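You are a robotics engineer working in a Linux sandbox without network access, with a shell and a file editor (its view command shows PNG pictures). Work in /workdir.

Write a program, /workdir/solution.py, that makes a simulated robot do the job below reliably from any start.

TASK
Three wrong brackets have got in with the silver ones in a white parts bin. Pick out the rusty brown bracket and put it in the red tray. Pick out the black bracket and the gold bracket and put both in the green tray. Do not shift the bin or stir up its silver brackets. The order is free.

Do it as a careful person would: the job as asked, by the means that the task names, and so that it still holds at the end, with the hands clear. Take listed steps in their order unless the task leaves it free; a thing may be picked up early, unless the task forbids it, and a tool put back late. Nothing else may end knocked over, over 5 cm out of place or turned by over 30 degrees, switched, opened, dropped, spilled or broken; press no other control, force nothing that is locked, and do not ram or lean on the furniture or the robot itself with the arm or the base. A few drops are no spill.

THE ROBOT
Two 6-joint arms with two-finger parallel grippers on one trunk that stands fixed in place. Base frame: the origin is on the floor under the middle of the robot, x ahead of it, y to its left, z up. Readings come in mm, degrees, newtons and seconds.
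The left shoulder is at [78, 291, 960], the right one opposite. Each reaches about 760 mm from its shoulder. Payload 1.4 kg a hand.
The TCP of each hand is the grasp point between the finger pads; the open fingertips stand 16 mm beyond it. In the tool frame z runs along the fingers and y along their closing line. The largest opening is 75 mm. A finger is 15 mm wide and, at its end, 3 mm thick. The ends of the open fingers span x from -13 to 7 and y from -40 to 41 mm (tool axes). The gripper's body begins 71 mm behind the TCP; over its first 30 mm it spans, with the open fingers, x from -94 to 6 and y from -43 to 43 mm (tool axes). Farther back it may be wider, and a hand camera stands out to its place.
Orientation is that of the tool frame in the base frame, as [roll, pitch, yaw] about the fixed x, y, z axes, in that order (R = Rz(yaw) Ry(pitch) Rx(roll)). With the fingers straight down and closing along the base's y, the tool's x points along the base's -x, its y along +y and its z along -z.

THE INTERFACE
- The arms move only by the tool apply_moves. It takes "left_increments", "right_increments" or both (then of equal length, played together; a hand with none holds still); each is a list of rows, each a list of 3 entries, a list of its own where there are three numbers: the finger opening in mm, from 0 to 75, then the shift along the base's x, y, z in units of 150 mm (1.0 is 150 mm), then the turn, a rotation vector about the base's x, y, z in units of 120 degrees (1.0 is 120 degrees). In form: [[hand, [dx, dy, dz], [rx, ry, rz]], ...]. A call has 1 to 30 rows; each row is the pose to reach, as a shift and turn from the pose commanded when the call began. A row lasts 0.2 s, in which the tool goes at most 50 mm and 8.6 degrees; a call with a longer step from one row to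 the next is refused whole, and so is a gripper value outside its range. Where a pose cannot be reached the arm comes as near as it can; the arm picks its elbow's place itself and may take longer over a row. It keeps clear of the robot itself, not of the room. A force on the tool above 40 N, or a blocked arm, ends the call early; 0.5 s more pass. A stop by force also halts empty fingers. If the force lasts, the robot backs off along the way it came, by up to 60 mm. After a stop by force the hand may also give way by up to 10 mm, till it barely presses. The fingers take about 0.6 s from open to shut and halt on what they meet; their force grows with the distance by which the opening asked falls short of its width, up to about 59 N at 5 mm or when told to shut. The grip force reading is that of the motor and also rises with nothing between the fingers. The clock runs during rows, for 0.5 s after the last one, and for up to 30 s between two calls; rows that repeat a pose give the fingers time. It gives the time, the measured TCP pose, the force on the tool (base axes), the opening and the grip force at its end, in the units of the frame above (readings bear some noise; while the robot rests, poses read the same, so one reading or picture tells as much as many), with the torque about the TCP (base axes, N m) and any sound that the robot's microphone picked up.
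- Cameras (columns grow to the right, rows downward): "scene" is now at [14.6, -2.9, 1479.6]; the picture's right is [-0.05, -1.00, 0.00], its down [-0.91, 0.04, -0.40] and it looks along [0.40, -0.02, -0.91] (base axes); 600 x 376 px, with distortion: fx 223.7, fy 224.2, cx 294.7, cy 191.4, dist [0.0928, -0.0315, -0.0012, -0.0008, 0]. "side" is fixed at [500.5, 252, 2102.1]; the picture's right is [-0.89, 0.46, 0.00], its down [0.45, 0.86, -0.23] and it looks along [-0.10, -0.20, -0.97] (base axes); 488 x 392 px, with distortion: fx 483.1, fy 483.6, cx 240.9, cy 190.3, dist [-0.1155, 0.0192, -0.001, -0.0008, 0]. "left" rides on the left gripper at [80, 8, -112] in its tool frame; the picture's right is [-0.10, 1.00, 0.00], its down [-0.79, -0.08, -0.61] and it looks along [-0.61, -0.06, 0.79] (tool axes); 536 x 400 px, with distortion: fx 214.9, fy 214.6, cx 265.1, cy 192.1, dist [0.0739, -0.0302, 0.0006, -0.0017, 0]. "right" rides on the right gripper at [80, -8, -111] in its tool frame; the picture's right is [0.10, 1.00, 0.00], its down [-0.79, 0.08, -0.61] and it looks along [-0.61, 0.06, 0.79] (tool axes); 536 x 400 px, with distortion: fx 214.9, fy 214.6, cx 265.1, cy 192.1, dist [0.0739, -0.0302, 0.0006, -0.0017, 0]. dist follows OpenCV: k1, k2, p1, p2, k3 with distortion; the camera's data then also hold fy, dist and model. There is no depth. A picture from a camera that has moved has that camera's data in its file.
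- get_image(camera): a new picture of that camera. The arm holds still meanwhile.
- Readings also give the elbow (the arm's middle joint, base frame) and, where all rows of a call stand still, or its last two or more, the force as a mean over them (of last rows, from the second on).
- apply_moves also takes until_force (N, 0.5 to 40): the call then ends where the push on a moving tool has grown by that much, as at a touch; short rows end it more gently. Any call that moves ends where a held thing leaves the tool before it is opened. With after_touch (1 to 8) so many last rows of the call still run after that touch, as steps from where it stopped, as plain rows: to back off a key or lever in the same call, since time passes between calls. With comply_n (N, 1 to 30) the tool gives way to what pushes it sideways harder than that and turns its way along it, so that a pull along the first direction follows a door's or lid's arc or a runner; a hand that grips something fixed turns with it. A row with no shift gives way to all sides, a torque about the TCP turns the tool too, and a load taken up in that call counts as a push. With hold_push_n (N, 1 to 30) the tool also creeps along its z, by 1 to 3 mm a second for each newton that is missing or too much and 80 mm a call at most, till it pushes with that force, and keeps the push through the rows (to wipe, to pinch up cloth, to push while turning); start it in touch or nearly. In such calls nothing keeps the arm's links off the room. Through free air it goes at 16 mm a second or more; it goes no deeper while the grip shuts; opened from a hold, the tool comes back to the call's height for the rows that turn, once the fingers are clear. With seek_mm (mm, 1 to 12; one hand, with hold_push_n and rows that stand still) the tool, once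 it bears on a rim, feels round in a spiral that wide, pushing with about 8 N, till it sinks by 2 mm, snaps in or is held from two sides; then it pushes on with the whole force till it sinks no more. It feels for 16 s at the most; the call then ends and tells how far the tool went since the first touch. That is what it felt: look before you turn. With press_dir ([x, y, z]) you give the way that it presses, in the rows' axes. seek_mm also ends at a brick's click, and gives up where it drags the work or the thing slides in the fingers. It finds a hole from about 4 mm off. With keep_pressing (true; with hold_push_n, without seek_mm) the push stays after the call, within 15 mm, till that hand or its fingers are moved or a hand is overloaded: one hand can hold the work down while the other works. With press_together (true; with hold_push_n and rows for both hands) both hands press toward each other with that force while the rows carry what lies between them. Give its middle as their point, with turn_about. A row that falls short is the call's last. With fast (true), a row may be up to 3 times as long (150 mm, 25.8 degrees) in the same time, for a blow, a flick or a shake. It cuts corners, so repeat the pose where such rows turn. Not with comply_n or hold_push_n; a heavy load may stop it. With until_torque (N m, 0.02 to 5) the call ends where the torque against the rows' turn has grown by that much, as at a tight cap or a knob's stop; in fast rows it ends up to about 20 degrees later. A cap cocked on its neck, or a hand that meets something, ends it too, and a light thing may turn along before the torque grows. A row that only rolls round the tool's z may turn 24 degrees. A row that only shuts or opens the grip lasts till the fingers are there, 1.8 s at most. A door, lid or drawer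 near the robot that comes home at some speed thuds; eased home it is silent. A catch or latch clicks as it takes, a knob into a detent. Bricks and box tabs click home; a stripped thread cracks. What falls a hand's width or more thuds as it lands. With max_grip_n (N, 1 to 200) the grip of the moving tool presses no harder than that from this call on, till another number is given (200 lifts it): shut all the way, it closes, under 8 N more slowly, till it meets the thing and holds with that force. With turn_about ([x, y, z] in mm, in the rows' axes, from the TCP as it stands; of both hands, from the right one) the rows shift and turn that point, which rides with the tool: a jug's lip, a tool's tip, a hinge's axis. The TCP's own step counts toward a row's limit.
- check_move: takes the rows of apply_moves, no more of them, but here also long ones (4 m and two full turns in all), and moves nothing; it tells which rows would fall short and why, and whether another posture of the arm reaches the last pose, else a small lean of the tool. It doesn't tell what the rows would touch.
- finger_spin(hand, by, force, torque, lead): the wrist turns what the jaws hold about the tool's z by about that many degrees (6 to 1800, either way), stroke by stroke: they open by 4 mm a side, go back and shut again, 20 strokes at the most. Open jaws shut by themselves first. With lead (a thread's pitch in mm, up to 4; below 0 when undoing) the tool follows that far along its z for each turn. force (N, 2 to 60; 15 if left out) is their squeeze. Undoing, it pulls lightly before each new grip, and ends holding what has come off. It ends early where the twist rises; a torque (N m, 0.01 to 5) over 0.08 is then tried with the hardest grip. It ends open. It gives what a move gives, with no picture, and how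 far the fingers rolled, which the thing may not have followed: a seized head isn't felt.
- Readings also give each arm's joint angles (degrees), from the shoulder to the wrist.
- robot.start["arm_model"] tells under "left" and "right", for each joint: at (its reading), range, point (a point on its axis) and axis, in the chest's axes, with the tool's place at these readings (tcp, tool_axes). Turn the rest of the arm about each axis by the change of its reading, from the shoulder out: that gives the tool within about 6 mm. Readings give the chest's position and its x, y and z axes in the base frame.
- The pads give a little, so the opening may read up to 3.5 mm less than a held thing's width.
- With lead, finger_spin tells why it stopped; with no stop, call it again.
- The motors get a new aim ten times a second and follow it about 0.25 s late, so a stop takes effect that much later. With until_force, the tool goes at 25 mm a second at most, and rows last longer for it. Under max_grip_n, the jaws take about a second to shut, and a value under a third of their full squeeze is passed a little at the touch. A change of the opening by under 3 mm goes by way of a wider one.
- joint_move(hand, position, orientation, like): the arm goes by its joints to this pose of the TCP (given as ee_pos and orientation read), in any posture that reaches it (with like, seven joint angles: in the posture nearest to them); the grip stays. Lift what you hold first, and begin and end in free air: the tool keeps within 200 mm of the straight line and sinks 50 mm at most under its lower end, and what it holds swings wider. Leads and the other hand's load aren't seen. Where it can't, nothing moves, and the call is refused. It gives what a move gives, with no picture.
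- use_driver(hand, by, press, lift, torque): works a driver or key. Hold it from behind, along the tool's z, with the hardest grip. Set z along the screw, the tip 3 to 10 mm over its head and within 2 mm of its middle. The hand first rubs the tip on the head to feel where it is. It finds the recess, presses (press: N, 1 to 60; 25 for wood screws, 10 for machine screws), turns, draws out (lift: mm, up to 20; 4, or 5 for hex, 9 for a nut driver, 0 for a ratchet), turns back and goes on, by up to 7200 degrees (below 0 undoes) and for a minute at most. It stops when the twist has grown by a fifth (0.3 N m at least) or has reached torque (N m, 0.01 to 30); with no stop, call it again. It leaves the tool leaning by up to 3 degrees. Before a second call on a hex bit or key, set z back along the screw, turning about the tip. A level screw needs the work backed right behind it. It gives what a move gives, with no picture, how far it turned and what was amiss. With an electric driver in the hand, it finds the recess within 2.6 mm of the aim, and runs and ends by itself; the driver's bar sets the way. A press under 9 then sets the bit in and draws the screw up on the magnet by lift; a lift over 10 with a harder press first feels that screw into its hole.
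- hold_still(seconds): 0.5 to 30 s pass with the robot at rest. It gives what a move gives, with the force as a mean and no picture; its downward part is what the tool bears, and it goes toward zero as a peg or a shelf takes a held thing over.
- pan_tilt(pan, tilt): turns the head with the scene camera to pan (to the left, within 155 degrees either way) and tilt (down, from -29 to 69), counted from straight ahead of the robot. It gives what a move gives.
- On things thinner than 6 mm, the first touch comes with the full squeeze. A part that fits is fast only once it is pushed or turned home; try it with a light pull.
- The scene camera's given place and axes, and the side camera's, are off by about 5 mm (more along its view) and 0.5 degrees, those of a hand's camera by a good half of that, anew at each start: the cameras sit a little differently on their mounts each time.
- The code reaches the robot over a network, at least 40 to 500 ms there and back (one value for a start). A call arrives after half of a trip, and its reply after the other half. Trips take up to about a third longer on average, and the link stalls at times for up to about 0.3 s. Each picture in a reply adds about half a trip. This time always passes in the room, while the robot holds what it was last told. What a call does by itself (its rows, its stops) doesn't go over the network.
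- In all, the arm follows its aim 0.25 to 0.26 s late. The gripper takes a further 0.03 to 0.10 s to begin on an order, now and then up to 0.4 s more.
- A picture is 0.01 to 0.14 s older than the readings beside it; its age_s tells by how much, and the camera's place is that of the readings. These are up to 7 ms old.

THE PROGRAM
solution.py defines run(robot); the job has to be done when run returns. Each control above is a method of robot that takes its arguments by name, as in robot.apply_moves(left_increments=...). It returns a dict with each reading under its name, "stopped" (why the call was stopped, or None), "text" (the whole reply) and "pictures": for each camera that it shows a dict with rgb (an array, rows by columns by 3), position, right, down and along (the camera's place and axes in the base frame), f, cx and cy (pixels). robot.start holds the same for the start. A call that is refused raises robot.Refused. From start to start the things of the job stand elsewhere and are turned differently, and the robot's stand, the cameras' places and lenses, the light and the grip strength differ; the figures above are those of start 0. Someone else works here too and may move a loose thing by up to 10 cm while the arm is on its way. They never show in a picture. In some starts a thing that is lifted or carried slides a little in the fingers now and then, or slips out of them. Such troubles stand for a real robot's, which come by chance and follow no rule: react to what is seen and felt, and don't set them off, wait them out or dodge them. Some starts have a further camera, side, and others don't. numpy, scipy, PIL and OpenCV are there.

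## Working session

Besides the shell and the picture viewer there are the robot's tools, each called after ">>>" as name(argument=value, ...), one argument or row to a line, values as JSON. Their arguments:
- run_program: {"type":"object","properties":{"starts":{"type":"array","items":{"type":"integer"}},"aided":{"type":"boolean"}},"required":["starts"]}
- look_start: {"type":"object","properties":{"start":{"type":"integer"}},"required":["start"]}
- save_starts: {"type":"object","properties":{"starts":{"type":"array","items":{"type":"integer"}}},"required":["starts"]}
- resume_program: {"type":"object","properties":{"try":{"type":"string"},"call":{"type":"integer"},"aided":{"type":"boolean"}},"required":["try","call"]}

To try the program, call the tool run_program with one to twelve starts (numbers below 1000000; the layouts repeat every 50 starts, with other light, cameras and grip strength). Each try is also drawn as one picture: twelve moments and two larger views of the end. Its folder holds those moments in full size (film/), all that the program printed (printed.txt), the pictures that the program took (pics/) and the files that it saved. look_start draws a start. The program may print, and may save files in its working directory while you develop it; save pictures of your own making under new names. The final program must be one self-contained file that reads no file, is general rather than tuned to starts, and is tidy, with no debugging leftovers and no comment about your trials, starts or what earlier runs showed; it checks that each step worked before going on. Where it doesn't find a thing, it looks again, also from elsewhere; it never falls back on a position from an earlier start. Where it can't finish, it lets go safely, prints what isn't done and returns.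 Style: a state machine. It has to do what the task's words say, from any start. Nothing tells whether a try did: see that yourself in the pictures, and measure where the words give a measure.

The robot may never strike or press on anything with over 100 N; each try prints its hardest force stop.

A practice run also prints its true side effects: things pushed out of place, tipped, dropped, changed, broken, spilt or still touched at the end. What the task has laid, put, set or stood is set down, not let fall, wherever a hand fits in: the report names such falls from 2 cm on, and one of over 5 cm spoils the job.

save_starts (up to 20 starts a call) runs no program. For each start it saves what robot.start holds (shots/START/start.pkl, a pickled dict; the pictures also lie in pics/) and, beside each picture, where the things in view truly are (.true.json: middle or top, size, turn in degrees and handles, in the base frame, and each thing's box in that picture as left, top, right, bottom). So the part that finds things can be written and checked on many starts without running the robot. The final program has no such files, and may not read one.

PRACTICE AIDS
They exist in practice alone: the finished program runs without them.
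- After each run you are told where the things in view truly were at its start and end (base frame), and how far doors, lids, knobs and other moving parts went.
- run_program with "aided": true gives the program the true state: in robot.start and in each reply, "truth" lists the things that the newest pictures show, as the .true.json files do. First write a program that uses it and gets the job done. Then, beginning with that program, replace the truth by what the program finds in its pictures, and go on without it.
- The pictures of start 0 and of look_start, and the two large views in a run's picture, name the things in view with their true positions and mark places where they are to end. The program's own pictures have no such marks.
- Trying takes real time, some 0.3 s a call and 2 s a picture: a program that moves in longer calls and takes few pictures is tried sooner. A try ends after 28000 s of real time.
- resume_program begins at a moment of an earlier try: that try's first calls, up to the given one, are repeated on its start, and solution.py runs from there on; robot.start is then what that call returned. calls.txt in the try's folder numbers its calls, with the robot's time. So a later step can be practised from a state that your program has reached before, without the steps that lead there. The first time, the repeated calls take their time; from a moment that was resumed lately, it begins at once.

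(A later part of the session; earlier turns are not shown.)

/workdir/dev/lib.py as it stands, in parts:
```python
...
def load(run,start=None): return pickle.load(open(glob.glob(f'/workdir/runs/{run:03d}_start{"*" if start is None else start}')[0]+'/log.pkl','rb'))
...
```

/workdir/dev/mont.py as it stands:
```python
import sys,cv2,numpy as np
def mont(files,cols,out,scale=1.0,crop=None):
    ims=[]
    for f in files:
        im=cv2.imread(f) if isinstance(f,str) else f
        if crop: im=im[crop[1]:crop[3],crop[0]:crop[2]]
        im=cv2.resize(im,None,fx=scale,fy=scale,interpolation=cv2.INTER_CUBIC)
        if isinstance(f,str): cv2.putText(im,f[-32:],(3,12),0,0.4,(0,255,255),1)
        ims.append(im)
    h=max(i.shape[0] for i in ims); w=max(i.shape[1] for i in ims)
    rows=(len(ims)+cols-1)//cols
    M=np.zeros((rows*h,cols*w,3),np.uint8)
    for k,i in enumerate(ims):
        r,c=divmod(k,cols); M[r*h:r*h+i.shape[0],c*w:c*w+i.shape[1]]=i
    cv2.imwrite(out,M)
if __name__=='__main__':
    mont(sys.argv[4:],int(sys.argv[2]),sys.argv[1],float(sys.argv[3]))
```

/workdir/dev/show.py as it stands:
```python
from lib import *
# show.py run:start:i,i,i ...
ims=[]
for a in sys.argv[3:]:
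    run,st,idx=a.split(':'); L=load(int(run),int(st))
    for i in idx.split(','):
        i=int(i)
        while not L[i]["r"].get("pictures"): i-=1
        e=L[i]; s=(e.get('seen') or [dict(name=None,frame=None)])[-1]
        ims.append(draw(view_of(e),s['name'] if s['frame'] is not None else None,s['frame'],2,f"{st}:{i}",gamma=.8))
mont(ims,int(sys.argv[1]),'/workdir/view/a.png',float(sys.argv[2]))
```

>>> run_program(
  starts=[133,132,136,137,138,140],
)

```text
start 133: the program ran to its end; ended at 653 s after 244 calls; force stops 0; side effects: none; picture: runs/040_start133/film.png
truly, at the start (base frame, mm): black bracket middle [376.0, 20.0, 824.0], turned 0.0 degrees; pass tray middle [431.0, 298.0, 794.0], turned 38.0 degrees; yellow zinc bracket middle [376.0, -7.0, 824.0], turned 0.0 degrees; rusty bracket middle [376.0, 47.0, 824.0], turned 0.0 degrees; reject tray middle [489.0, -203.0, 794.0], turned 1.0 degrees; steel bracket middle [424.0, 57.0, 824.0], turned -179.0 degrees; steel bracket middle [428.0, 41.0, 824.0], turned 177.0 degrees; steel bracket middle [417.0, 12.0, 824.0], turned 117.0 degrees; steel bracket middle [435.0, 26.0, 826.0], turned -93.0 degrees; steel bracket middle [425.0, 12.0, 827.0], turned 165.0 degrees; white parts bin middle [400.0, 20.0, 813.0], turned -90.0 degrees; steel bracket middle [422.0, 1.0, 829.0], turned 153.0 degrees; steel bracket middle [423.0, -2.0, 829.0], turned 153.0 degrees; steel bracket middle [424.0, -19.0, 826.0], turned -13.0 degrees; steel bracket middle [442.0, 3.0, 831.0], turned 85.0 degrees; steel bracket middle [427.0, -18.0, 824.0], turned -11.0 degrees
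truly, at the end (base frame, mm): black bracket middle [393.0, 294.0, 791.0], turned 68.0 degrees; pass tray middle [432.0, 297.0, 794.0], turned 39.0 degrees; yellow zinc bracket middle [445.0, 310.0, 788.0], turned 3.0 degrees; rusty bracket middle [499.0, -200.0, 788.0], turned 6.0 degrees; reject tray middle [489.0, -203.0, 794.0], turned 1.0 degrees; steel bracket middle [571.0, 340.0, 783.0], turned 8.0 degrees; steel bracket middle [424.0, 57.0, 824.0], turned -179.0 degrees; steel bracket middle [571.0, 274.0, 784.0], turned -26.0 degrees; steel bracket middle [428.0, 41.0, 824.0], turned 177.0 degrees; steel bracket middle [424.0, -19.0, 826.0], turned -13.0 degrees; steel bracket middle [427.0, -18.0, 824.0], turned -11.0 degrees; pocket tray middle [582.0, 480.0, 784.0], turned -90.0 degrees; steel bracket middle [435.0, 26.0, 826.0], turned -93.0 degrees; steel bracket middle [423.0, -2.0, 829.0], turned 153.0 degrees; steel bracket middle [422.0, 1.0, 829.0], turned 153.0 degrees; white parts bin middle [400.0, 20.0, 813.0], turned -90.0 degrees
truly, parts that move: lamp button slides from 0 (shut) to 2 (open) mm: -0 at the start, -0 to -0 on the way, -0 at the end
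Not done: the black bracket was not seen in the green tray.
245 calls; {'survey': 1, 'approach': 15, 'grasp': 7, 'deliver': 5, 'recover': 3}

start 132: the program ran to its end; ended at 659 s after 254 calls; force stops 0; side effects: none; picture: runs/040_start132/film.png
truly, at the start (base frame, mm): black bracket middle [426.0, -30.0, 824.0], turned 0.0 degrees; pass tray middle [507.0, 190.0, 794.0], turned 115.0 degrees; yellow zinc bracket middle [426.0, -57.0, 824.0], turned 0.0 degrees; rusty bracket middle [426.0, -3.0, 824.0], turned 0.0 degrees; reject tray middle [370.0, -204.0, 794.0], turned 108.0 degrees; steel bracket middle [474.0, -69.0, 826.0], turned -13.0 degrees; steel bracket middle [473.0, -52.0, 829.0], turned 153.0 degrees; steel bracket middle [472.0, -49.0, 829.0], turned 153.0 degrees; steel bracket middle [467.0, -38.0, 824.0], turned 117.0 degrees; steel bracket middle [475.0, -38.0, 827.0], turned 165.0 degrees; white parts bin middle [450.0, -30.0, 813.0], turned -90.0 degrees; steel bracket middle [492.0, -47.0, 831.0], turned 85.0 degrees; steel bracket middle [485.0, -24.0, 826.0], turned -93.0 degrees; steel bracket middle [478.0, -9.0, 824.0], turned 177.0 degrees; steel bracket middle [474.0, 7.0, 824.0], turned -179.0 degrees; steel bracket middle [621.0, 224.0, 784.0], turned -26.0 degrees
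truly, at the end (base frame, mm): black bracket middle [501.0, 210.0, 788.0], turned -145.0 degrees; pass tray middle [508.0, 191.0, 794.0], turned 116.0 degrees; yellow zinc bracket middle [519.0, 173.0, 788.0], turned 16.0 degrees; rusty bracket middle [408.0, -99.0, 784.0], turned 0.0 degrees; reject tray middle [370.0, -204.0, 794.0], turned 108.0 degrees; steel bracket middle [474.0, -68.0, 826.0], turned -14.0 degrees; steel bracket middle [473.0, -52.0, 829.0], turned 155.0 degrees; steel bracket middle [472.0, -49.0, 829.0], turned 154.0 degrees; steel bracket middle [621.0, 290.0, 783.0], turned 8.0 degrees; steel bracket middle [467.0, -38.0, 824.0], turned 119.0 degrees; steel bracket middle [492.0, -46.0, 831.0], turned 85.0 degrees; steel bracket middle [475.0, -36.0, 827.0], turned 163.0 degrees; steel bracket middle [621.0, 224.0, 784.0], turned -26.0 degrees; pocket tray middle [632.0, 430.0, 784.0], turned -90.0 degrees; white parts bin middle [450.0, -29.0, 813.0], turned -90.0 degrees; steel bracket middle [474.0, 8.0, 825.0], turned 173.0 degrees
Not done: the rusty bracket was not seen in the red tray.
255 calls; {'survey': 1, 'approach': 11, 'grasp': 7, 'deliver': 5, 'recover': 3}

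start 136: the program ran to its end; ended at 217 s after 112 calls; force stops 0; side effects: none; picture: runs/040_start136/film.png
truly, at the start (base frame, mm): black bracket middle [426.0, 20.0, 824.0], turned 0.0 degrees; pass tray middle [507.0, 235.0, 794.0], turned 94.0 degrees; yellow zinc bracket middle [426.0, -7.0, 824.0], turned 0.0 degrees; rusty bracket middle [426.0, 47.0, 824.0], turned 0.0 degrees; reject tray middle [392.0, -241.0, 794.0], turned -171.0 degrees; steel bracket middle [474.0, 57.0, 824.0], turned -179.0 degrees; steel bracket middle [478.0, 41.0, 824.0], turned 177.0 degrees; white parts bin middle [450.0, 20.0, 813.0], turned -90.0 degrees; steel bracket middle [467.0, 12.0, 824.0], turned 117.0 degrees; steel bracket middle [475.0, 12.0, 827.0], turned 165.0 degrees; steel bracket middle [485.0, 26.0, 826.0], turned -93.0 degrees; steel bracket middle [472.0, 1.0, 829.0], turned 153.0 degrees; steel bracket middle [473.0, -2.0, 829.0], turned 153.0 degrees; steel bracket middle [474.0, -19.0, 826.0], turned -13.0 degrees; steel bracket middle [492.0, 3.0, 831.0], turned 85.0 degrees; steel bracket middle [621.0, 274.0, 784.0], turned -26.0 degrees
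truly, at the end (base frame, mm): black bracket middle [560.0, 268.0, 789.0], turned -1.0 degrees; pass tray middle [553.0, 289.0, 794.0], turned 95.0 degrees; yellow zinc bracket middle [556.0, 309.0, 788.0], turned 3.0 degrees; rusty bracket middle [406.0, -216.0, 788.0], turned 1.0 degrees; reject tray middle [392.0, -241.0, 794.0], turned -171.0 degrees; steel bracket middle [474.0, 57.0, 824.0], turned -179.0 degrees; steel bracket middle [621.0, 340.0, 783.0], turned 8.0 degrees; steel bracket middle [474.0, -19.0, 826.0], turned -13.0 degrees; steel bracket middle [478.0, 41.0, 824.0], turned 177.0 degrees; steel bracket middle [621.0, 274.0, 784.0], turned -26.0 degrees; steel bracket middle [473.0, -2.0, 829.0], turned 153.0 degrees; steel bracket middle [472.0, 1.0, 829.0], turned 153.0 degrees; white parts bin middle [450.0, 20.0, 813.0], turned -90.0 degrees; steel bracket middle [485.0, 26.0, 826.0], turned -93.0 degrees; steel bracket middle [467.0, 12.0, 824.0], turned 118.0 degrees; steel bracket middle [475.0, 12.0, 827.0], turned 165.0 degrees
truly, parts that move: lamp button slides from 0 (shut) to 2 (open) mm: -0 at the start, -0 to -0 on the way, -0 at the end
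113 calls; {'survey': 1, 'approach': 6, 'grasp': 5, 'deliver': 5, 'recover': 3}

start 137: the program ran to its end; ended at 265 s after 127 calls; force stops 0; side effects: near bracket was pushed out of place; near bracket was pushed out of place; picture: runs/040_start137/film.png
truly, at the start (base frame, mm): black bracket middle [376.0, 20.0, 824.0], turned 0.0 degrees; pass tray middle [385.0, 279.0, 794.0], turned 30.0 degrees; yellow zinc bracket middle [376.0, -7.0, 824.0], turned 0.0 degrees; rusty bracket middle [376.0, 47.0, 824.0], turned 0.0 degrees; reject tray middle [305.0, -116.0, 794.0], turned 155.0 degrees; steel bracket middle [424.0, -19.0, 826.0], turned -13.0 degrees; steel bracket middle [427.0, -18.0, 824.0], turned -11.0 degrees; steel bracket middle [423.0, -2.0, 829.0], turned 153.0 degrees; steel bracket middle [422.0, 1.0, 829.0], turned 153.0 degrees; steel bracket middle [417.0, 12.0, 824.0], turned 117.0 degrees; steel bracket middle [425.0, 12.0, 827.0], turned 165.0 degrees; steel bracket middle [442.0, 3.0, 831.0], turned 85.0 degrees; white parts bin middle [400.0, 20.0, 813.0], turned -90.0 degrees; steel bracket middle [435.0, 26.0, 826.0], turned -93.0 degrees; steel bracket middle [424.0, 57.0, 824.0], turned -179.0 degrees; steel bracket middle [428.0, 41.0, 824.0], turned 177.0 degrees
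truly, at the end (base frame, mm): black bracket middle [366.0, 268.0, 788.0], turned 110.0 degrees; pass tray middle [385.0, 279.0, 794.0], turned 30.0 degrees; yellow zinc bracket middle [404.0, 288.0, 788.0], turned -61.0 degrees; rusty bracket middle [305.0, -115.0, 788.0], turned 53.0 degrees; reject tray middle [305.0, -116.0, 794.0], turned 155.0 degrees; steel bracket middle [571.0, 340.0, 783.0], turned 8.0 degrees; steel bracket middle [571.0, 274.0, 784.0], turned -26.0 degrees; steel bracket middle [424.0, 57.0, 824.0], turned -179.0 degrees; steel bracket middle [428.0, 41.0, 824.0], turned 177.0 degrees; pocket tray middle [582.0, 480.0, 784.0], turned -90.0 degrees; steel bracket middle [422.0, -17.0, 828.0], turned 156.0 degrees; steel bracket middle [417.0, -14.0, 830.0], turned 128.0 degrees; steel bracket middle [425.0, -19.0, 826.0], turned -12.0 degrees; steel bracket middle [427.0, -18.0, 824.0], turned -11.0 degrees; steel bracket middle [435.0, 26.0, 826.0], turned -92.0 degrees; white parts bin middle [400.0, 20.0, 813.0], turned -90.0 degrees
truly, parts that move: lamp button slides from 0 (shut) to 2 (open) mm: -0 at the start, -0 to -0 on the way, -0 at the end
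128 calls; {'survey': 1, 'approach': 6, 'grasp': 6, 'deliver': 6, 'recover': 3}

start 138: the program ran to its end; ended at 242 s after 127 calls; force stops 0; side effects: none; picture: runs/040_start138/film.png
truly, at the start (base frame, mm): black bracket middle [376.0, -30.0, 824.0], turned 0.0 degrees; pass tray middle [453.0, 127.0, 794.0], turned 52.0 degrees; yellow zinc bracket middle [376.0, -57.0, 824.0], turned 0.0 degrees; rusty bracket middle [376.0, -3.0, 824.0], turned 0.0 degrees; reject tray middle [495.0, -192.0, 794.0], turned -105.0 degrees; steel bracket middle [424.0, -69.0, 826.0], turned -13.0 degrees; steel bracket middle [423.0, -52.0, 829.0], turned 153.0 degrees; steel bracket middle [422.0, -49.0, 829.0], turned 153.0 degrees; steel bracket middle [427.0, -68.0, 824.0], turned -11.0 degrees; steel bracket middle [417.0, -38.0, 824.0], turned 117.0 degrees; steel bracket middle [425.0, -38.0, 827.0], turned 165.0 degrees; steel bracket middle [442.0, -47.0, 831.0], turned 85.0 degrees; white parts bin middle [400.0, -30.0, 813.0], turned -90.0 degrees; steel bracket middle [435.0, -24.0, 826.0], turned -93.0 degrees; steel bracket middle [428.0, -9.0, 824.0], turned 177.0 degrees; steel bracket middle [424.0, 7.0, 824.0], turned -179.0 degrees
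truly, at the end (base frame, mm): black bracket middle [462.0, 148.0, 788.0], turned -36.0 degrees; pass tray middle [453.0, 127.0, 794.0], turned 52.0 degrees; yellow zinc bracket middle [439.0, 112.0, 788.0], turned -39.0 degrees; rusty bracket middle [497.0, -193.0, 788.0], turned 14.0 degrees; reject tray middle [495.0, -192.0, 794.0], turned -105.0 degrees; steel bracket middle [571.0, 290.0, 783.0], turned 8.0 degrees; steel bracket middle [424.0, -69.0, 826.0], turned -14.0 degrees; steel bracket middle [427.0, -68.0, 824.0], turned -11.0 degrees; steel bracket middle [571.0, 224.0, 784.0], turned -26.0 degrees; pocket tray middle [582.0, 430.0, 784.0], turned -90.0 degrees; steel bracket middle [419.0, -54.0, 832.0], turned 170.0 degrees; steel bracket middle [418.0, -52.0, 831.0], turned 169.0 degrees; steel bracket middle [418.0, -45.0, 825.0], turned 140.0 degrees; steel bracket middle [444.0, -46.0, 835.0], turned 42.0 degrees; steel bracket middle [424.0, -40.0, 828.0], turned -177.0 degrees; steel bracket middle [425.0, 7.0, 825.0], turned -171.0 degrees
truly, parts that move: lamp button slides from 0 (shut) to 2 (open) mm: -0 at the start, -0 to -0 on the way, -0 at the end
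128 calls; {'survey': 1, 'approach': 6, 'grasp': 6, 'deliver': 6, 'recover': 3}

start 140: the program ran to its end; ended at 234 s after 118 calls; force stops 0; side effects: none; picture: runs/040_start140/film.png
truly, at the start (base frame, mm): black bracket middle [426.0, 20.0, 824.0], turned 0.0 degrees; pass tray middle [486.0, 214.0, 794.0], turned -38.0 degrees; yellow zinc bracket middle [426.0, -7.0, 824.0], turned 0.0 degrees; rusty bracket middle [426.0, 47.0, 824.0], turned 0.0 degrees; reject tray middle [350.0, -147.0, 794.0], turned -143.0 degrees; steel bracket middle [474.0, 57.0, 824.0], turned -179.0 degrees; steel bracket middle [478.0, 41.0, 824.0], turned 177.0 degrees; white parts bin middle [450.0, 20.0, 813.0], turned -90.0 degrees; steel bracket middle [467.0, 12.0, 824.0], turned 117.0 degrees; steel bracket middle [475.0, 12.0, 827.0], turned 165.0 degrees; steel bracket middle [485.0, 26.0, 826.0], turned -93.0 degrees; steel bracket middle [472.0, 1.0, 829.0], turned 153.0 degrees; steel bracket middle [473.0, -2.0, 829.0], turned 153.0 degrees; steel bracket middle [492.0, 3.0, 831.0], turned 85.0 degrees; steel bracket middle [474.0, -19.0, 826.0], turned -13.0 degrees; steel bracket middle [621.0, 274.0, 784.0], turned -26.0 degrees
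truly, at the end (base frame, mm): black bracket middle [473.0, 228.0, 788.0], turned 50.0 degrees; pass tray middle [486.0, 214.0, 794.0], turned -38.0 degrees; yellow zinc bracket middle [505.0, 202.0, 788.0], turned 21.0 degrees; rusty bracket middle [351.0, -148.0, 788.0], turned 36.0 degrees; reject tray middle [350.0, -147.0, 794.0], turned -143.0 degrees; steel bracket middle [474.0, 57.0, 824.0], turned -179.0 degrees; steel bracket middle [474.0, -19.0, 826.0], turned -13.0 degrees; steel bracket middle [621.0, 340.0, 783.0], turned 8.0 degrees; steel bracket middle [621.0, 274.0, 784.0], turned -26.0 degrees; steel bracket middle [478.0, 41.0, 824.0], turned 177.0 degrees; steel bracket middle [473.0, -2.0, 829.0], turned 153.0 degrees; steel bracket middle [472.0, 1.0, 829.0], turned 153.0 degrees; steel bracket middle [467.0, 12.0, 824.0], turned 118.0 degrees; white parts bin middle [450.0, 20.0, 813.0], turned -90.0 degrees; steel bracket middle [485.0, 26.0, 826.0], turned -93.0 degrees; steel bracket middle [492.0, 3.0, 831.0], turned 86.0 degrees
truly, parts that move: right cupboard left door turns from 0 (shut) to 100 (open) degrees: 0 at the start, 0 to 0 on the way, 0 at the end; lamp button slides from 0 (shut) to 2 (open) mm: -0 at the start, -0 to -0 on the way, -0 at the end
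119 calls; {'survey': 1, 'approach': 6, 'grasp': 6, 'deliver': 6, 'recover': 3}
```

```bash
cd /workdir; cat src/z_dev.py | head -110; grep -v "^  move\|^  meas" runs/040_start132/trace.txt | cut -c1-170 | head -150
```

```text
# ================================================================= development harness
import pickle, traceback, time
np.set_printoptions(precision=1, suppress=True, linewidth=200, floatmode="fixed")
LOG, TRUTH, JOB = [], {}, []
OUT = open("trace.txt", "w")


def say(*a):
    print(*a, file=OUT, flush=True)


class Proxy:
    def __init__(self, robot):
        self.robot, self.start, self.Refused = robot, robot.start, robot.Refused
        LOG.append(dict(call="start", r=self.start)); self.note(self.start)

    def note(self, r):
        for t in r.get("truth") or []:
            if t["name"] != "steel bracket" and t["centre"][0] < 900: TRUTH[t["name"]] = t

    def __getattr__(self, name):
        def call(**kw):
            if FAULT: kw = FAULT(self, name, kw) or kw
            try:
                r = getattr(self.robot, name)(**kw)
            except self.Refused as e:
                say("  !! refused", name, e); print("refused", name, e); raise
            LOG.append(dict(call=name, kw=kw, r=r)); self.note(r)
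            if r.get("stopped") or any("reach" in k for k in r):
                say("  !!", len(LOG) - 1, name, r.get("stopped"), [(k, r[k]) for k in r if "reach" in k], r["text"][:1200] if r.get("stopped") else ""); print("!!", len(LOG) - 1, str(r.get("stopped"))[:90])
            for k in r:
                if "sound" in k: say("  sound", len(LOG) - 1, r[k])
            return r
        return call


STATES = []
def _wrap_state(name):
    f = getattr(Job, name)
    def g(self):
        clock = [e["r"]["clock"] for e in LOG if "clock" in e["r"]][-1]
        say(f"[{len(LOG)} t={clock}] {name} {self.bracket and self.bracket.colour} {self.arm and self.arm.side} w={self.arm and self.arm.width}")
        STATES.append(name)
        return f(self)
    setattr(Job, name, g)


for _n in ("survey", "choose", "scout", "locate", "approach", "confirm", "grasp", "deliver", "set_down", "put_back", "recover", "back_off", "give_up", "finish"):
    _wrap_state(_n)

_measure = Job.measure
def _m(self, view, name):
    before = self.places.get(name)
    ok = _measure(self, view, name)
    LOG[-1].setdefault("seen", []).append(dict(name=name if name in SHAPES else None, ok=ok, side=self.arm.side, view_pose=view.pose.copy(), frame=self.places.get(name), covered=np.packbits(view.covered),
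        mount=self.arm.mount, tool=self.arm.pose, offset=self.arm.offset.copy(), width=self.arm.width, colour=self.bracket.colour, load=self.arm.load, truth=dict(TRUTH), places=dict(self.places), before=before))
    if ok and before is not None:
        q = fit_container(view, name, self.places[name], 1, False)[1]
        LOG[-1]["seen"][-1]["q"] = q
        say(f"    {len(LOG)-1} {name} q={q:.2f} moved", difference(self.places[name], before)[[0, 1, 5]], "offset", self.arm.offset, "tool", self.arm.pose[:3, 3])
    elif not ok: say(f"    {len(LOG)-1} {name} NOT MEASURED")
    return ok
Job.measure = _m

_matches = Ground.matches
def _mt(self, colour):
    found = list(_matches(self, colour))
    say(f"      {colour} in {self.name}:", [(round(float(m[0])), round(float(m[1]), 2), m[2][:3, 3].round(1).tolist(), round(heading(m[2][:3, 0])), round(float(m[2][2, 2]), 1)) for m in found if m[1] > 0.05])
    LOG[-1].setdefault("found", []).append((colour, self.name, found))
    return found
Ground.matches = _mt

_ground = Ground.__init__
def _g(self, view, name, patch, places, radius=95):
    LOG[-1]["ground"] = (name, places.get(name, patch), dict(places), radius)
    _ground(self, view, name, patch, places, radius)
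Ground.__init__ = _g

_move = Arm.move
def _mv(self, *targets, **kw):
    _move(self, *targets, **kw)
    say(f"      {len(LOG)-1} move {self.side} to", targets[-1][:3, 3], "err", difference(self.pose, targets[-1]), "trail", (self.command - self.joints).round(2).tolist())
Arm.move = _mv

_steer = Job.steer
def _st(self, ground, goal, height, tol):
    ok = _steer(self, ground, goal, height, tol)
    say("    steer", ground, height, bool((ok < tol).all()), difference(self.arm.pose, raised(self.frame(ground) @ goal, height)))
    return ok
Job.steer = _st


def run(robot):
    try:
        job = Job(Proxy(robot)); JOB.append(job); job.run()
    except Exception:
        print(traceback.format_exc()[-900:]); say(traceback.format_exc())
    print(len(LOG), "calls;", {n: STATES.count(n) for n in ("survey", "approach", "grasp", "deliver", "put_back", "recover", "back_off") if STATES.count(n)})
    pickle.dump(LOG, open("log.pkl", "wb"))


FAULT = None
[1 t=0.0] survey None None w=None
      1 move left to [ 261.8  410.5 1020.0] err [-0.7 -0.4  1.3 -0.1 -0.5  0.3] trail [0.1, -0.32, 0.4, -0.36, -0.04, 0.19]
      2 move right to [ 289.9 -292.6 1020.0] err [-0.0 -1.7  0.9 -0.4 -0.5 -0.3] trail [-0.04, -0.36, 0.33, -0.15, -0.02, 0.27]
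[5 t=7.8] choose None None w=None
      5 move left to [ 286.4  341.2 1020.0] err [ 2.4  1.2 -1.2  0.2  0.3 -0.1] trail [0.16, 0.02, -0.15, -0.23, 0.14, 0.41]
[6 t=10.4] scout rusty right w=74.9
      7 move right to [405.1 -50.8 974.7] err [-0.0  1.2 -1.3  0.3  0.2  0.3] trail [0.19, 0.56, -0.47, -0.15, 0.02, 0.44]
    8 bin q=0.90 moved [-0.0 -1.1  1.3] offset [-0.0 -0.1 -0.1 -0.3 -1.4  0.5] tool [404.1 -44.9 975.6]
      9 move right to [ 369.3 -196.6  918.0] err [-2.4 -0.9 -0.2 -0.1  0.6 -0.1] trail [-0.08, -0.62, 0.3, -0.07, 0.34, 0.32]
    10 red q=0.97 moved [ 3.1 -1.8  0.7] offset [-0.0 -0.2 -0.2 -0.2 -1.5  0.5] tool [ 366.9 -197.2  918.7]
[11 t=22.6] locate rusty right w=22.8
      11 move right to [422.1 -44.8 950.3] err [ 1.4  0.5 -0.1  0.3 -0.0 -0.2] trail [0.31, 0.55, -0.34, -0.05, -0.06, 0.16]
    12 bin q=0.88 moved [-0.7 -0.2 -0.1] offset [-0.0 -0.1 -0.1 -0.3 -1.5  0.5] tool [423.3 -44.6 948.6]
      gold in bin: [(926, 0.92, [-24.2, -27.2, -21.5], -2, 1.0), (923, 0.93, [-24.2, -27.2, -21.5], -2, 1.0)]
      black in bin: [(709, 0.71, [-24.2, -0.2, -21.5], 0, 1.0), (591, 0.56, [-21.2, -0.2, -21.5], 0, 1.0)]
      rusty in bin: [(761, 0.74, [-24.2, 26.8, -21.5], -2, 1.0), (637, 0.58, [-28.8, 26.8, -21.5], -2, 1.0), (377, 0.36, [-14.5, 28.2, -21.5], -164, 1.0)]
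[13 t=27.6] approach rusty right w=22.8
      13 move right to [423.3   2.3 873.4] err [-0.5 -0.7 -1.7 -0.2  0.0  0.1] trail [0.23, 0.67, -0.05, 0.16, 0.22, 0.43]
[14 t=32.9] confirm rusty right w=22.8
    14 bin q=0.85 moved [ 0.7  1.7 -0.0] offset [ 0.0  0.0 -0.0 -0.5 -1.6  0.6] tool [423.0   2.4 870.7]
      rusty in bin: [(678, 0.62, [-25.0, 26.8, -21.5], 0, 1.0), (508, 0.59, [-15.2, 26.8, -21.9], 0, 0.9)]
[15 t=32.9] grasp rusty right w=22.8
      15 move right to [424.0   4.0 850.3] err [-0.5 -0.1 -2.2 -0.1  0.2  0.0] trail [0.2, 0.42, 0.1, 0.07, 0.24, 0.31]
    16 bin q=0.82 moved [-0.4  0.1  0.0] offset [ 0.0  0.0 -0.0 -0.4 -1.6  0.6] tool [423.2   3.6 848.0]
    steer bin 11.0 True [-0.5 -0.5 -2.3 -0.2  0.2  0.0]
      17 move right to [423.6   4.1 839.3] err [-0.3 -0.3  0.9 -0.1  0.2 -0.1] trail [0.2, 0.51, 0.49, -0.51, 0.21, 0.19]
    18 bin q=0.76 moved [ 0.2  0.3 -0.1] offset [ 0.0  0.0 -0.0 -0.5 -1.7  0.6] tool [423.5   4.2 840.1]
    steer bin 0 True [-0.4 -0.2  0.8 -0.0  0.1 -0.1]
[20 t=39.8] deliver rusty right w=13.7
      20 move right to [423.3   4.6 889.3] err [-0.1 -0.7 -2.0 -0.0  0.2 -0.1] trail [0.2, -0.72, -0.7, 0.41, 0.2, 0.24]
  FAULT drop rusty row 5 of 15 
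[22 t=45.2] recover rusty right w=0.0
[23 t=46.9] choose rusty right w=23.0
[23 t=46.9] scout rusty right w=23.0
[23 t=46.9] locate rusty right w=23.0
      23 move right to [ 415.1 -105.0  890.1] err [ 0.8 -0.4  1.4 -0.0 -0.1  0.1] trail [-0.06, 0.56, -0.24, 0.07, -0.27, 0.37]
      rusty in table: [(603, 0.72, [410.1, -108.4, 784.5], -168, 1.0), (602, 0.72, [409.3, -109.2, 784.5], -166, 1.0)]
[25 t=49.6] approach rusty right w=23.0
      25 move right to [ 402.2 -112.2  834.9] err [-1.0 -1.2 -1.9 -0.2  0.2 -0.0] trail [-0.04, 0.43, 0.04, -0.06, 0.18, 0.37]
[26 t=55.0] confirm rusty right w=23.0
      rusty in table: [(789, 0.68, [411.8, -108.2, 784.5], 4, 1.0), (803, 0.7, [409.6, -108.2, 784.5], 6, 1.0)]
[27 t=55.0] grasp rusty right w=23.0
      27 move right to [ 401.7 -112.0  811.9] err [-0.8  0.4  0.2 -0.1  0.3 -0.1] trail [0.1, 0.48, 0.42, -0.68, 0.1, 0.15]
    steer table 11.0 True [-0.8  0.4  0.2 -0.1  0.3 -0.1]
      28 move right to [ 401.7 -112.0  800.9] err [-0.0 -0.5 -0.4  0.0 -0.2  0.2] trail [0.0, 0.55, -0.02, 0.09, -0.13, 0.5]
    steer table 0 True [-0.0 -0.5 -0.4  0.0 -0.2  0.2]
[31 t=63.0] choose rusty right w=23.0
      31 move right to [ 401.6 -112.4  889.2] err [ 0.6  0.5  2.0  0.5 -0.2  0.1] trail [0.11, -0.37, -0.47, 0.38, 0.16, 0.35]
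[32 t=65.9] scout rusty right w=23.0
[32 t=65.9] locate rusty right w=23.0
      32 move right to [ 411.3 -106.5  890.1] err [-0.4 -0.4 -0.0  0.1  0.0 -0.1] trail [0.24, 0.65, -0.67, 0.37, -0.08, 0.32]
      rusty in table: [(602, 0.73, [407.8, -100.2, 784.5], -164, 1.0), (608, 0.72, [407.8, -100.2, 784.5], -166, 1.0)]
[34 t=69.1] approach rusty right w=23.0
      35 move right to [ 401.9 -106.0  835.9] err [ 0.1 -0.3 -0.3 -0.1 -0.1 -0.1] trail [-0.07, 0.59, 0.07, -0.06, -0.35, 0.28]
[36 t=75.9] confirm rusty right w=19.1
      rusty in table: [(788, 0.68, [410.3, -99.9, 784.5], 4, 1.0), (815, 0.72, [408.8, -99.9, 784.5], 4, 1.0), (347, 0.19, [423.1, -90.2, 784.1], -134, 0.9)]
[37 t=75.9] grasp rusty right w=19.1
      37 move right to [ 402.9 -105.8  812.9] err [-0.2  0.5  0.1 -0.0 -0.1 -0.1] trail [-0.2, 0.64, 0.05, -0.03, -0.38, 0.17]
    steer table 11.0 True [-0.2  0.5  0.1 -0.0 -0.1 -0.1]
      38 move right to [ 402.9 -105.8  801.9] err [-0.4  0.3 -0.1 -0.2  0.1  0.2] trail [-0.15, 0.54, 0.24, -0.34, -0.28, 0.38]
    steer table 0 True [-0.4  0.3 -0.1 -0.2  0.1  0.2]
[41 t=83.7] choose rusty right w=19.2
      41 move right to [ 402.8 -106.1  890.2] err [ 0.0 -0.2 -0.4  0.2 -0.1  0.1] trail [0.02, -0.49, -0.77, 0.63, -0.24, 0.41]
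[42 t=86.6] scout rusty right w=19.2
[43 t=88.1] locate rusty right w=22.9
      43 move right to [410.6 -98.3 890.1] err [-0.1  0.2  0.8  0.3  0.2 -0.1] trail [0.29, 0.59, -0.47, 0.26, 0.51, 0.35]
      rusty in table: [(659, 0.7, [407.8, -92.7, 784.5], 0, 1.0), (642, 0.68, [408.6, -92.7, 784.5], 0, 1.0)]
[45 t=91.2] approach rusty right w=22.9
[45 t=91.2] choose rusty right w=22.9
      45 move right to [ 282.7 -357.9 1020.0] err [-1.5 -0.6 -0.0 -0.4  0.0  0.1] trail [-0.14, -0.15, -0.15, 0.41, -0.08, 0.43]
[46 t=97.0] scout rusty left w=75.1
      47 move left to [397.6  21.8 959.0] err [-0.4 -1.3  0.4 -0.3  0.1 -0.4] trail [0.14, 0.46, -0.26, -0.34, 0.14, 0.49]
    48 bin q=0.82 moved [  1.6 -10.1  -2.7] offset [-0.0 -0.2 -0.1 -0.3 -0.3  0.2] tool [398.1  18.5 962.0]
      49 move left to [ 346.8 -162.1  901.3] err [ 0.2  1.4  1.0  0.2 -0.1  0.2] trail [0.19, 0.64, -0.34, 0.09, 0.06, 0.35]
    50 red q=0.96 moved [ 1.4 -8.3 -2.3] offset [-0.0  0.2  0.1 -0.9 -0.2  0.1] tool [ 347.8 -161.2  898.1]
[51 t=108.1] locate rusty left w=22.8
      51 move left to [407.4 -84.1 896.0] err [-0.2  0.2  1.2 -0.0 -0.0 -0.1] trail [-0.09, 0.68, -0.32, 0.15, -0.11, 0.45]
      rusty in table: []
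      53 move left to [431.3  -9.1 945.5] err [-2.1  1.1 -3.3  0.4  0.5  0.1] trail [-0.13, -0.67, -0.06, 0.14, -0.15, 0.31]
    54 bin q=0.84 moved [2.2 3.6 0.1] offset [ 0.0 -0.1 -0.1 -0.5  0.2 -0.0] tool [429.1  -6.5 944.8]
      gold in bin: [(799, 0.75, [-22.0, -28.0, -21.5], -2, 1.0), (841, 0.82, [-24.2, -27.2, -21.5], -2, 1.0)]
      black in bin: [(798, 0.78, [-22.8, -0.2, -21.5], 0, 1.0), (851, 0.84, [-24.2, -0.2, -21.5], 0, 1.0)]
      rusty in bin: []
      55 move left to [426.4 -12.1 945.1] err [ 0.1 -0.7 -1.5  0.0 -0.0  0.4] trail [0.07, -0.84, 0.23, -0.15, -0.03, -0.09]
    56 bin q=0.79 moved [ 1.3 -3.0 -0.0] offset [-0.0  0.0 -0.1 -0.9 -0.0  0.1] tool [426.9 -14.3 942.9]
      gold in bin: [(803, 0.81, [-24.2, -27.2, -21.5], 0, 1.0), (796, 0.82, [-24.2, -27.2, -21.5], 0, 1.0)]
      black in bin: [(528, 0.55, [-24.2, -0.2, -21.5], 2, 1.0), (278, 0.2, [-29.5, 0.5, -21.5], 158, 1.0), (223, 0.18, [-16.0, -1.8, -21.5], 154, 1.0)]
      rusty in bin: []
      57 move left to [408.7   8.9 930.0] err [-0.1  0.2  0.2  0.1 -0.1 -0.3] trail [-0.07, -0.69, 0.26, -0.32, 0.04, 0.53]
    58 bin q=0.79 moved [-1.0  1.2  0.5] offset [-0.0 -0.1 -0.2 -0.4 -0.3  0.3] tool [407.2   9.2 931.1]
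      gold in bin: [(735, 0.61, [-22.8, -28.0, -21.5], 0, 1.0), (737, 0.61, [-23.5, -28.0, -21.5], 0, 1.0), (366, 0.35, [-10.0, -31.8, -21.5], 154, 1.0)]
      black in bin: [(449, 0.38, [-35.5, 5.0, -21.5], -18, 1.0), (418, 0.54, [-21.2, -1.0, -21.9], -16, 0.9)]
      rusty in bin: []
      59 move left to [448.6 -17.2 911.1] err [-0.5 -0.6  0.2  0.0  0.1 -0.0] trail [0.06, 0.4, 0.11, -0.17, 0.17, 0.28]
    60 bin q=0.81 moved [ 1.3 -2.0 -0.4] offset [-0.0  0.1 -0.1 -1.1 -0.1  0.3] tool [450.3 -19.1 909.6]
      gold in bin: [(461, 0.5, [-23.5, -27.2, -21.5], 2, 1.0), (279, 0.19, [-31.8, -27.2, -21.5], 162, 1.0), (219, 0.23, [-10.8, -33.2, -21.5], -14, 1.0)]
      black in bin: [(716, 0.79, [-23.5, -0.2, -21.5], 0, 1.0), (547, 0.52, [-28.0, -0.2, -21.5], 0, 1.0), (291, 0.23, [-14.5, -1.8, -21.5], 158, 1.0)]
      rusty in bin: []
      61 move left to [ 348.4 -170.2  901.3] err [ 0.7  0.7 -1.5  0.1 -0.1  0.2] trail [0.14, -0.68, -0.14, 0.04, -0.29, 0.24]
    62 red q=0.95 moved [ 1.3 -0.5  0.2] offset [-0.0  0.4  0.1 -1.1  0.0  0.2] tool [ 348.8 -168.7  896.2]
      rusty in red: []
      63 move left to [ 342.1 -169.5  898.4] err [ 0.5 -0.3 -0.4  0.0  0.0  0.1] trail [0.14, -0.89, 0.34, -0.26, 0.11, 0.23]
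    64 red q=0.86 moved [ 0.5 -5.0  0.2] offset [-0.0  0.6  0.2 -2.1 -0.2  0.5] tool [ 343.1 -172.8  896.9]
      rusty in red: []
      66 move left to [ 354.5 -168.9  899.3] err [-0.1  0.2 -0.8  0.1  0.2 -0.0] trail [-0.06, -0.93, 0.36, -0.4, -0.06, 0.29]
    67 red q=0.95 moved [3.2 5.5 0.4] offset [-0.0  0.4  0.1 -1.4  0.2  0.2] tool [ 354.5 -166.5  899.4]
      rusty in red: []
      68 move left to [ 341.7 -158.1  891.0] err [-0.5  0.4 -0.0  0.0  0.0  0.1] trail [0.08, -0.74, 0.14, -0.3, 0.05, 0.16]
    69 red q=0.92 moved [-3.1 -0.2 -0.4] offset [-0.0  0.4  0.1 -1.3  0.2  0.3] tool [ 340.5 -157.0  889.7]
      rusty in red: []
      70 move left to [488.5 -83.4 892.1] err [-0.4 -0.2  0.9  0.0 -0.0 -0.2] trail [-0.11, 0.58, -0.07, -0.08, -0.06, 0.34]
      rusty in table: []
      72 move left to [439.4  15.6 893.2] err [ 0.9 -0.2  0.6  0.0 -0.3 -0.2] trail [-0.09, -0.78, 0.26, -0.16, -0.12, 0.57]
      rusty in table: []
      74 move left to [337.9  25.4 893.0] err [-0.0  0.2  1.8 -0.1 -0.2  0.1] trail [0.09, -0.48, 0.23, -0.36, -0.2, 0.33]
      rusty in table: []
      76 move left to [288.6 -67.0 893.0] err [-0.2 -0.5 -0.0 -0.2  0.2 -0.1] trail [0.19, 0.52, -0.15, 0.13, 0.17, 0.33]
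      rusty in table: []
      78 move left to [ 343.7 -162.3  893.0] err [ 0.1 -0.0 -0.3  0.0  0.0  0.1] trail [0.14, 0.51, -0.15, 0.1, 0.06, 0.29]
      rusty in table: [(462, 0.55, [406.6, -102.0, 784.5], 170, 1.0)]
[80 t=190.9] approach rusty left w=22.8
[80 t=190.9] choose rusty left w=22.8
      80 move left to [ 286.4  341.2 1020.0] err [ 1.1  0.3  1.7  0.1 -0.7  0.1] trail [-0.07, -0.34, 0.32, 0.35, 0.06, 0.22]
[81 t=198.8] scout rusty right w=22.9
      81 move right to [ 375.9 -207.0  918.1] err [-0.7  0.5 -0.5  0.2  0.4 -0.2] trail [0.3, 0.33, -0.35, 0.07, 0.1, 0.24]
    82 red q=0.96 moved [-4.9 11.0  2.1] offset [ 0.0 -0.3 -0.2 -0.1 -1.7  0.6] tool [ 374.8 -206.8  920.3]
[83 t=203.9] locate rusty right w=22.9
      83 move right to [ 408.3 -100.3  890.1] err [-0.1  1.2  0.6  0.3  0.0  0.0] trail [0.21, 0.47, -0.31, 0.2, 0.43, 0.27]
      rusty in table: [(141, 0.15, [409.3, -91.7, 784.5], 0, 1.0), (139, 0.14, [409.3, -91.7, 784.5], 0, 1.0)]
      85 move right to [426.8 -52.6 950.3] err [-0.2  0.8 -2.2 -0.1  0.2  0.0] trail [0.15, -0.72, 0.09, -0.16, -0.08, 0.23]
    86 bin q=0.86 moved [-6.1 10.0  2.2] offset [ 0.0 -0.1 -0.1 -0.3 -1.6  0.6] tool [427.0 -51.9 946.0]
      gold in bin: [(923, 0.91, [-23.5, -27.2, -21.5], -2, 1.0), (918, 0.92, [-24.2, -27.2, -21.5], 0, 1.0)]
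      black in bin: [(750, 0.74, [-24.2, -1.0, -21.5], -4, 1.0), (594, 0.52, [-20.5, -1.0, -21.5], -4, 1.0), (534, 0.48, [-32.5, -1.0, -21.5], -8, 1.0)]
      rusty in bin: []
      87 move right to [415.2 -51.0 903.8] err [-0.0  0.3 -0.4  0.2  0.0 -0.1] trail [0.21, -0.51, -0.05, 0.01, 0.24, 0.07]
    88 bin q=0.82 moved [ 1.7  1.3 -0.2] offset [-0.0 -0.0 -0.1 -0.5 -1.7  0.6] tool [415.3 -50.1 903.3]
      gold in bin: [(707, 0.65, [-25.8, -27.2, -21.5], -2, 1.0), (592, 0.52, [-20.5, -27.2, -21.5], -2, 1.0), (275, 0.2, [-43.0, -36.2, -21.5], 24, 1.0)]
      black in bin: [(759, 0.66, [-24.2, -0.2, -21.5], 0, 1.0), (737, 0.63, [-24.2, -1.0, -21.5], -2, 1.0)]
      rusty in bin: []
      89 move right to [420.5 -40.4 949.9] err [-0.6 -0.1  0.2  0.1  0.2  0.1] trail [0.23, 0.53, -0.41, 0.1, 0.38, 0.24]
    90 bin q=0.78 moved [ 1.8 -0.2 -0.1] offset [-0.0  0.1  0.0 -1.0 -1.6  0.6] tool [421.4 -39.5 949.3]
      gold in bin: [(795, 0.82, [-23.5, -27.2, -21.5], 2, 1.0), (764, 0.79, [-25.0, -27.2, -21.5], 0, 1.0)]
      black in bin: [(200, 0.22, [-21.2, -1.0, -21.5], -158, 1.0), (207, 0.22, [-23.5, -1.0, -21.5], 0, 1.0)]
      rusty in bin: []
      92 move right to [419.9 -17.5 942.6] err [-0.2 -0.4 -1.8 -0.1 -0.1  0.2] trail [-0.08, -0.39, -0.57, 0.67, -0.14, 0.43]
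    93 bin q=0.90 moved [-1.8 -2.5 -0.1] offset [-0.0 -0.0 -0.1 -0.4 -1.5  0.6] tool [418.0 -19.4 941.8]
      gold in bin: [(755, 0.74, [-22.0, -27.2, -21.5], 0, 1.0), (807, 0.81, [-24.2, -27.2, -21.5], 0, 1.0)]
      black in bin: [(747, 0.76, [-23.5, -0.2, -21.5], 2, 1.0), (755, 0.78, [-24.2, -0.2, -21.5], 2, 1.0)]
      rusty in bin: []
      94 move right to [ 371.0 -196.0  918.0] err [ 1.5  0.3  0.1  0.0 -0.2 -0.2] trail [-0.04, -0.61, 0.19, 0.02, 0.22, 0.15]
```

```bash
cd /workdir/dev; export OMP_NUM_THREADS=1; python - <<'E'
from lib import *
L=load(40,132)
for i in range(24,42):
    r=L[i]['r']; print(i,L[i]['call'],r.get('right_grip_width'),r.get('right_grip_force'),r.get('right_ee_pos'),r.get('right_orientation'),r.get('right_contact_force'))
E
python show.py 3 1 40:132:24,26,33,36,44,52; cat ../runs/040_start132/calls.txt | sed -n 25,32p
```

```text
24 get_image None None None None None
25 apply_moves 23.0 0.1 [401.9, -119.1, 832.2] [173.1, 29.6, -171.8] [2.5, 1.0, 1.4]
26 get_image None None None None None
27 apply_moves 23.0 0.1 [401.6, -117.3, 811.3] [173.0, 29.5, -171.9] [-0.1, -0.9, 0.7]
28 apply_moves 23.0 0.0 [402.4, -118.2, 799.7] [172.9, 30.0, -171.7] [0.8, -0.3, 2.6]
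29 apply_moves 0.0 42.0 [402.4, -118.3, 799.6] [172.7, 30.0, -172.0] [-0.5, 1.1, 1.6]
30 apply_moves 23.0 0.1 [402.3, -118.1, 799.6] [172.8, 30.0, -172.0] [0.5, 0.0, 1.1]
31 apply_moves 23.0 0.0 [402.9, -117.6, 890.3] [172.3, 30.3, -172.2] [0.3, -0.3, -0.9]
32 apply_moves 23.0 0.1 [411.7, -112.7, 890.7] [-178.4, -0.5, -150.7] [-5.3, -2.9, -2.0]
33 get_image None None None None None
34 apply_moves 19.1 0.0 [411.6, -112.3, 890.7] [-178.4, -0.5, -150.7] [-5.0, -2.3, 0.1]
35 apply_moves 19.1 0.0 [402.7, -111.8, 834.0] [164.6, 24.2, -172.8] [2.0, 1.8, 1.2]
36 get_image None None None None None
37 apply_moves 19.1 0.1 [403.4, -110.7, 811.4] [164.5, 24.2, -172.8] [1.2, 0.9, 2.3]
38 apply_moves 19.1 0.0 [403.2, -110.9, 800.2] [164.6, 24.0, -172.5] [0.7, 0.5, 1.8]
39 apply_moves 0.0 42.3 [403.6, -111.7, 799.9] [164.7, 23.9, -172.8] [0.2, 0.9, 1.9]
40 apply_moves 19.2 0.0 [403.5, -111.6, 799.7] [164.7, 23.9, -172.8] [-0.7, 0.0, 2.4]
41 apply_moves 19.2 0.1 [403.5, -111.8, 888.2] [164.5, 24.0, -172.8] [-0.8, 0.1, -2.3]
25 55.0 s apply_moves
26 55.2 s get_image
27 58.1 s apply_moves
28 59.7 s apply_moves
29 61.3 s apply_moves
30 63.0 s apply_moves
31 65.9 s apply_moves
32 69.1 s apply_moves
```

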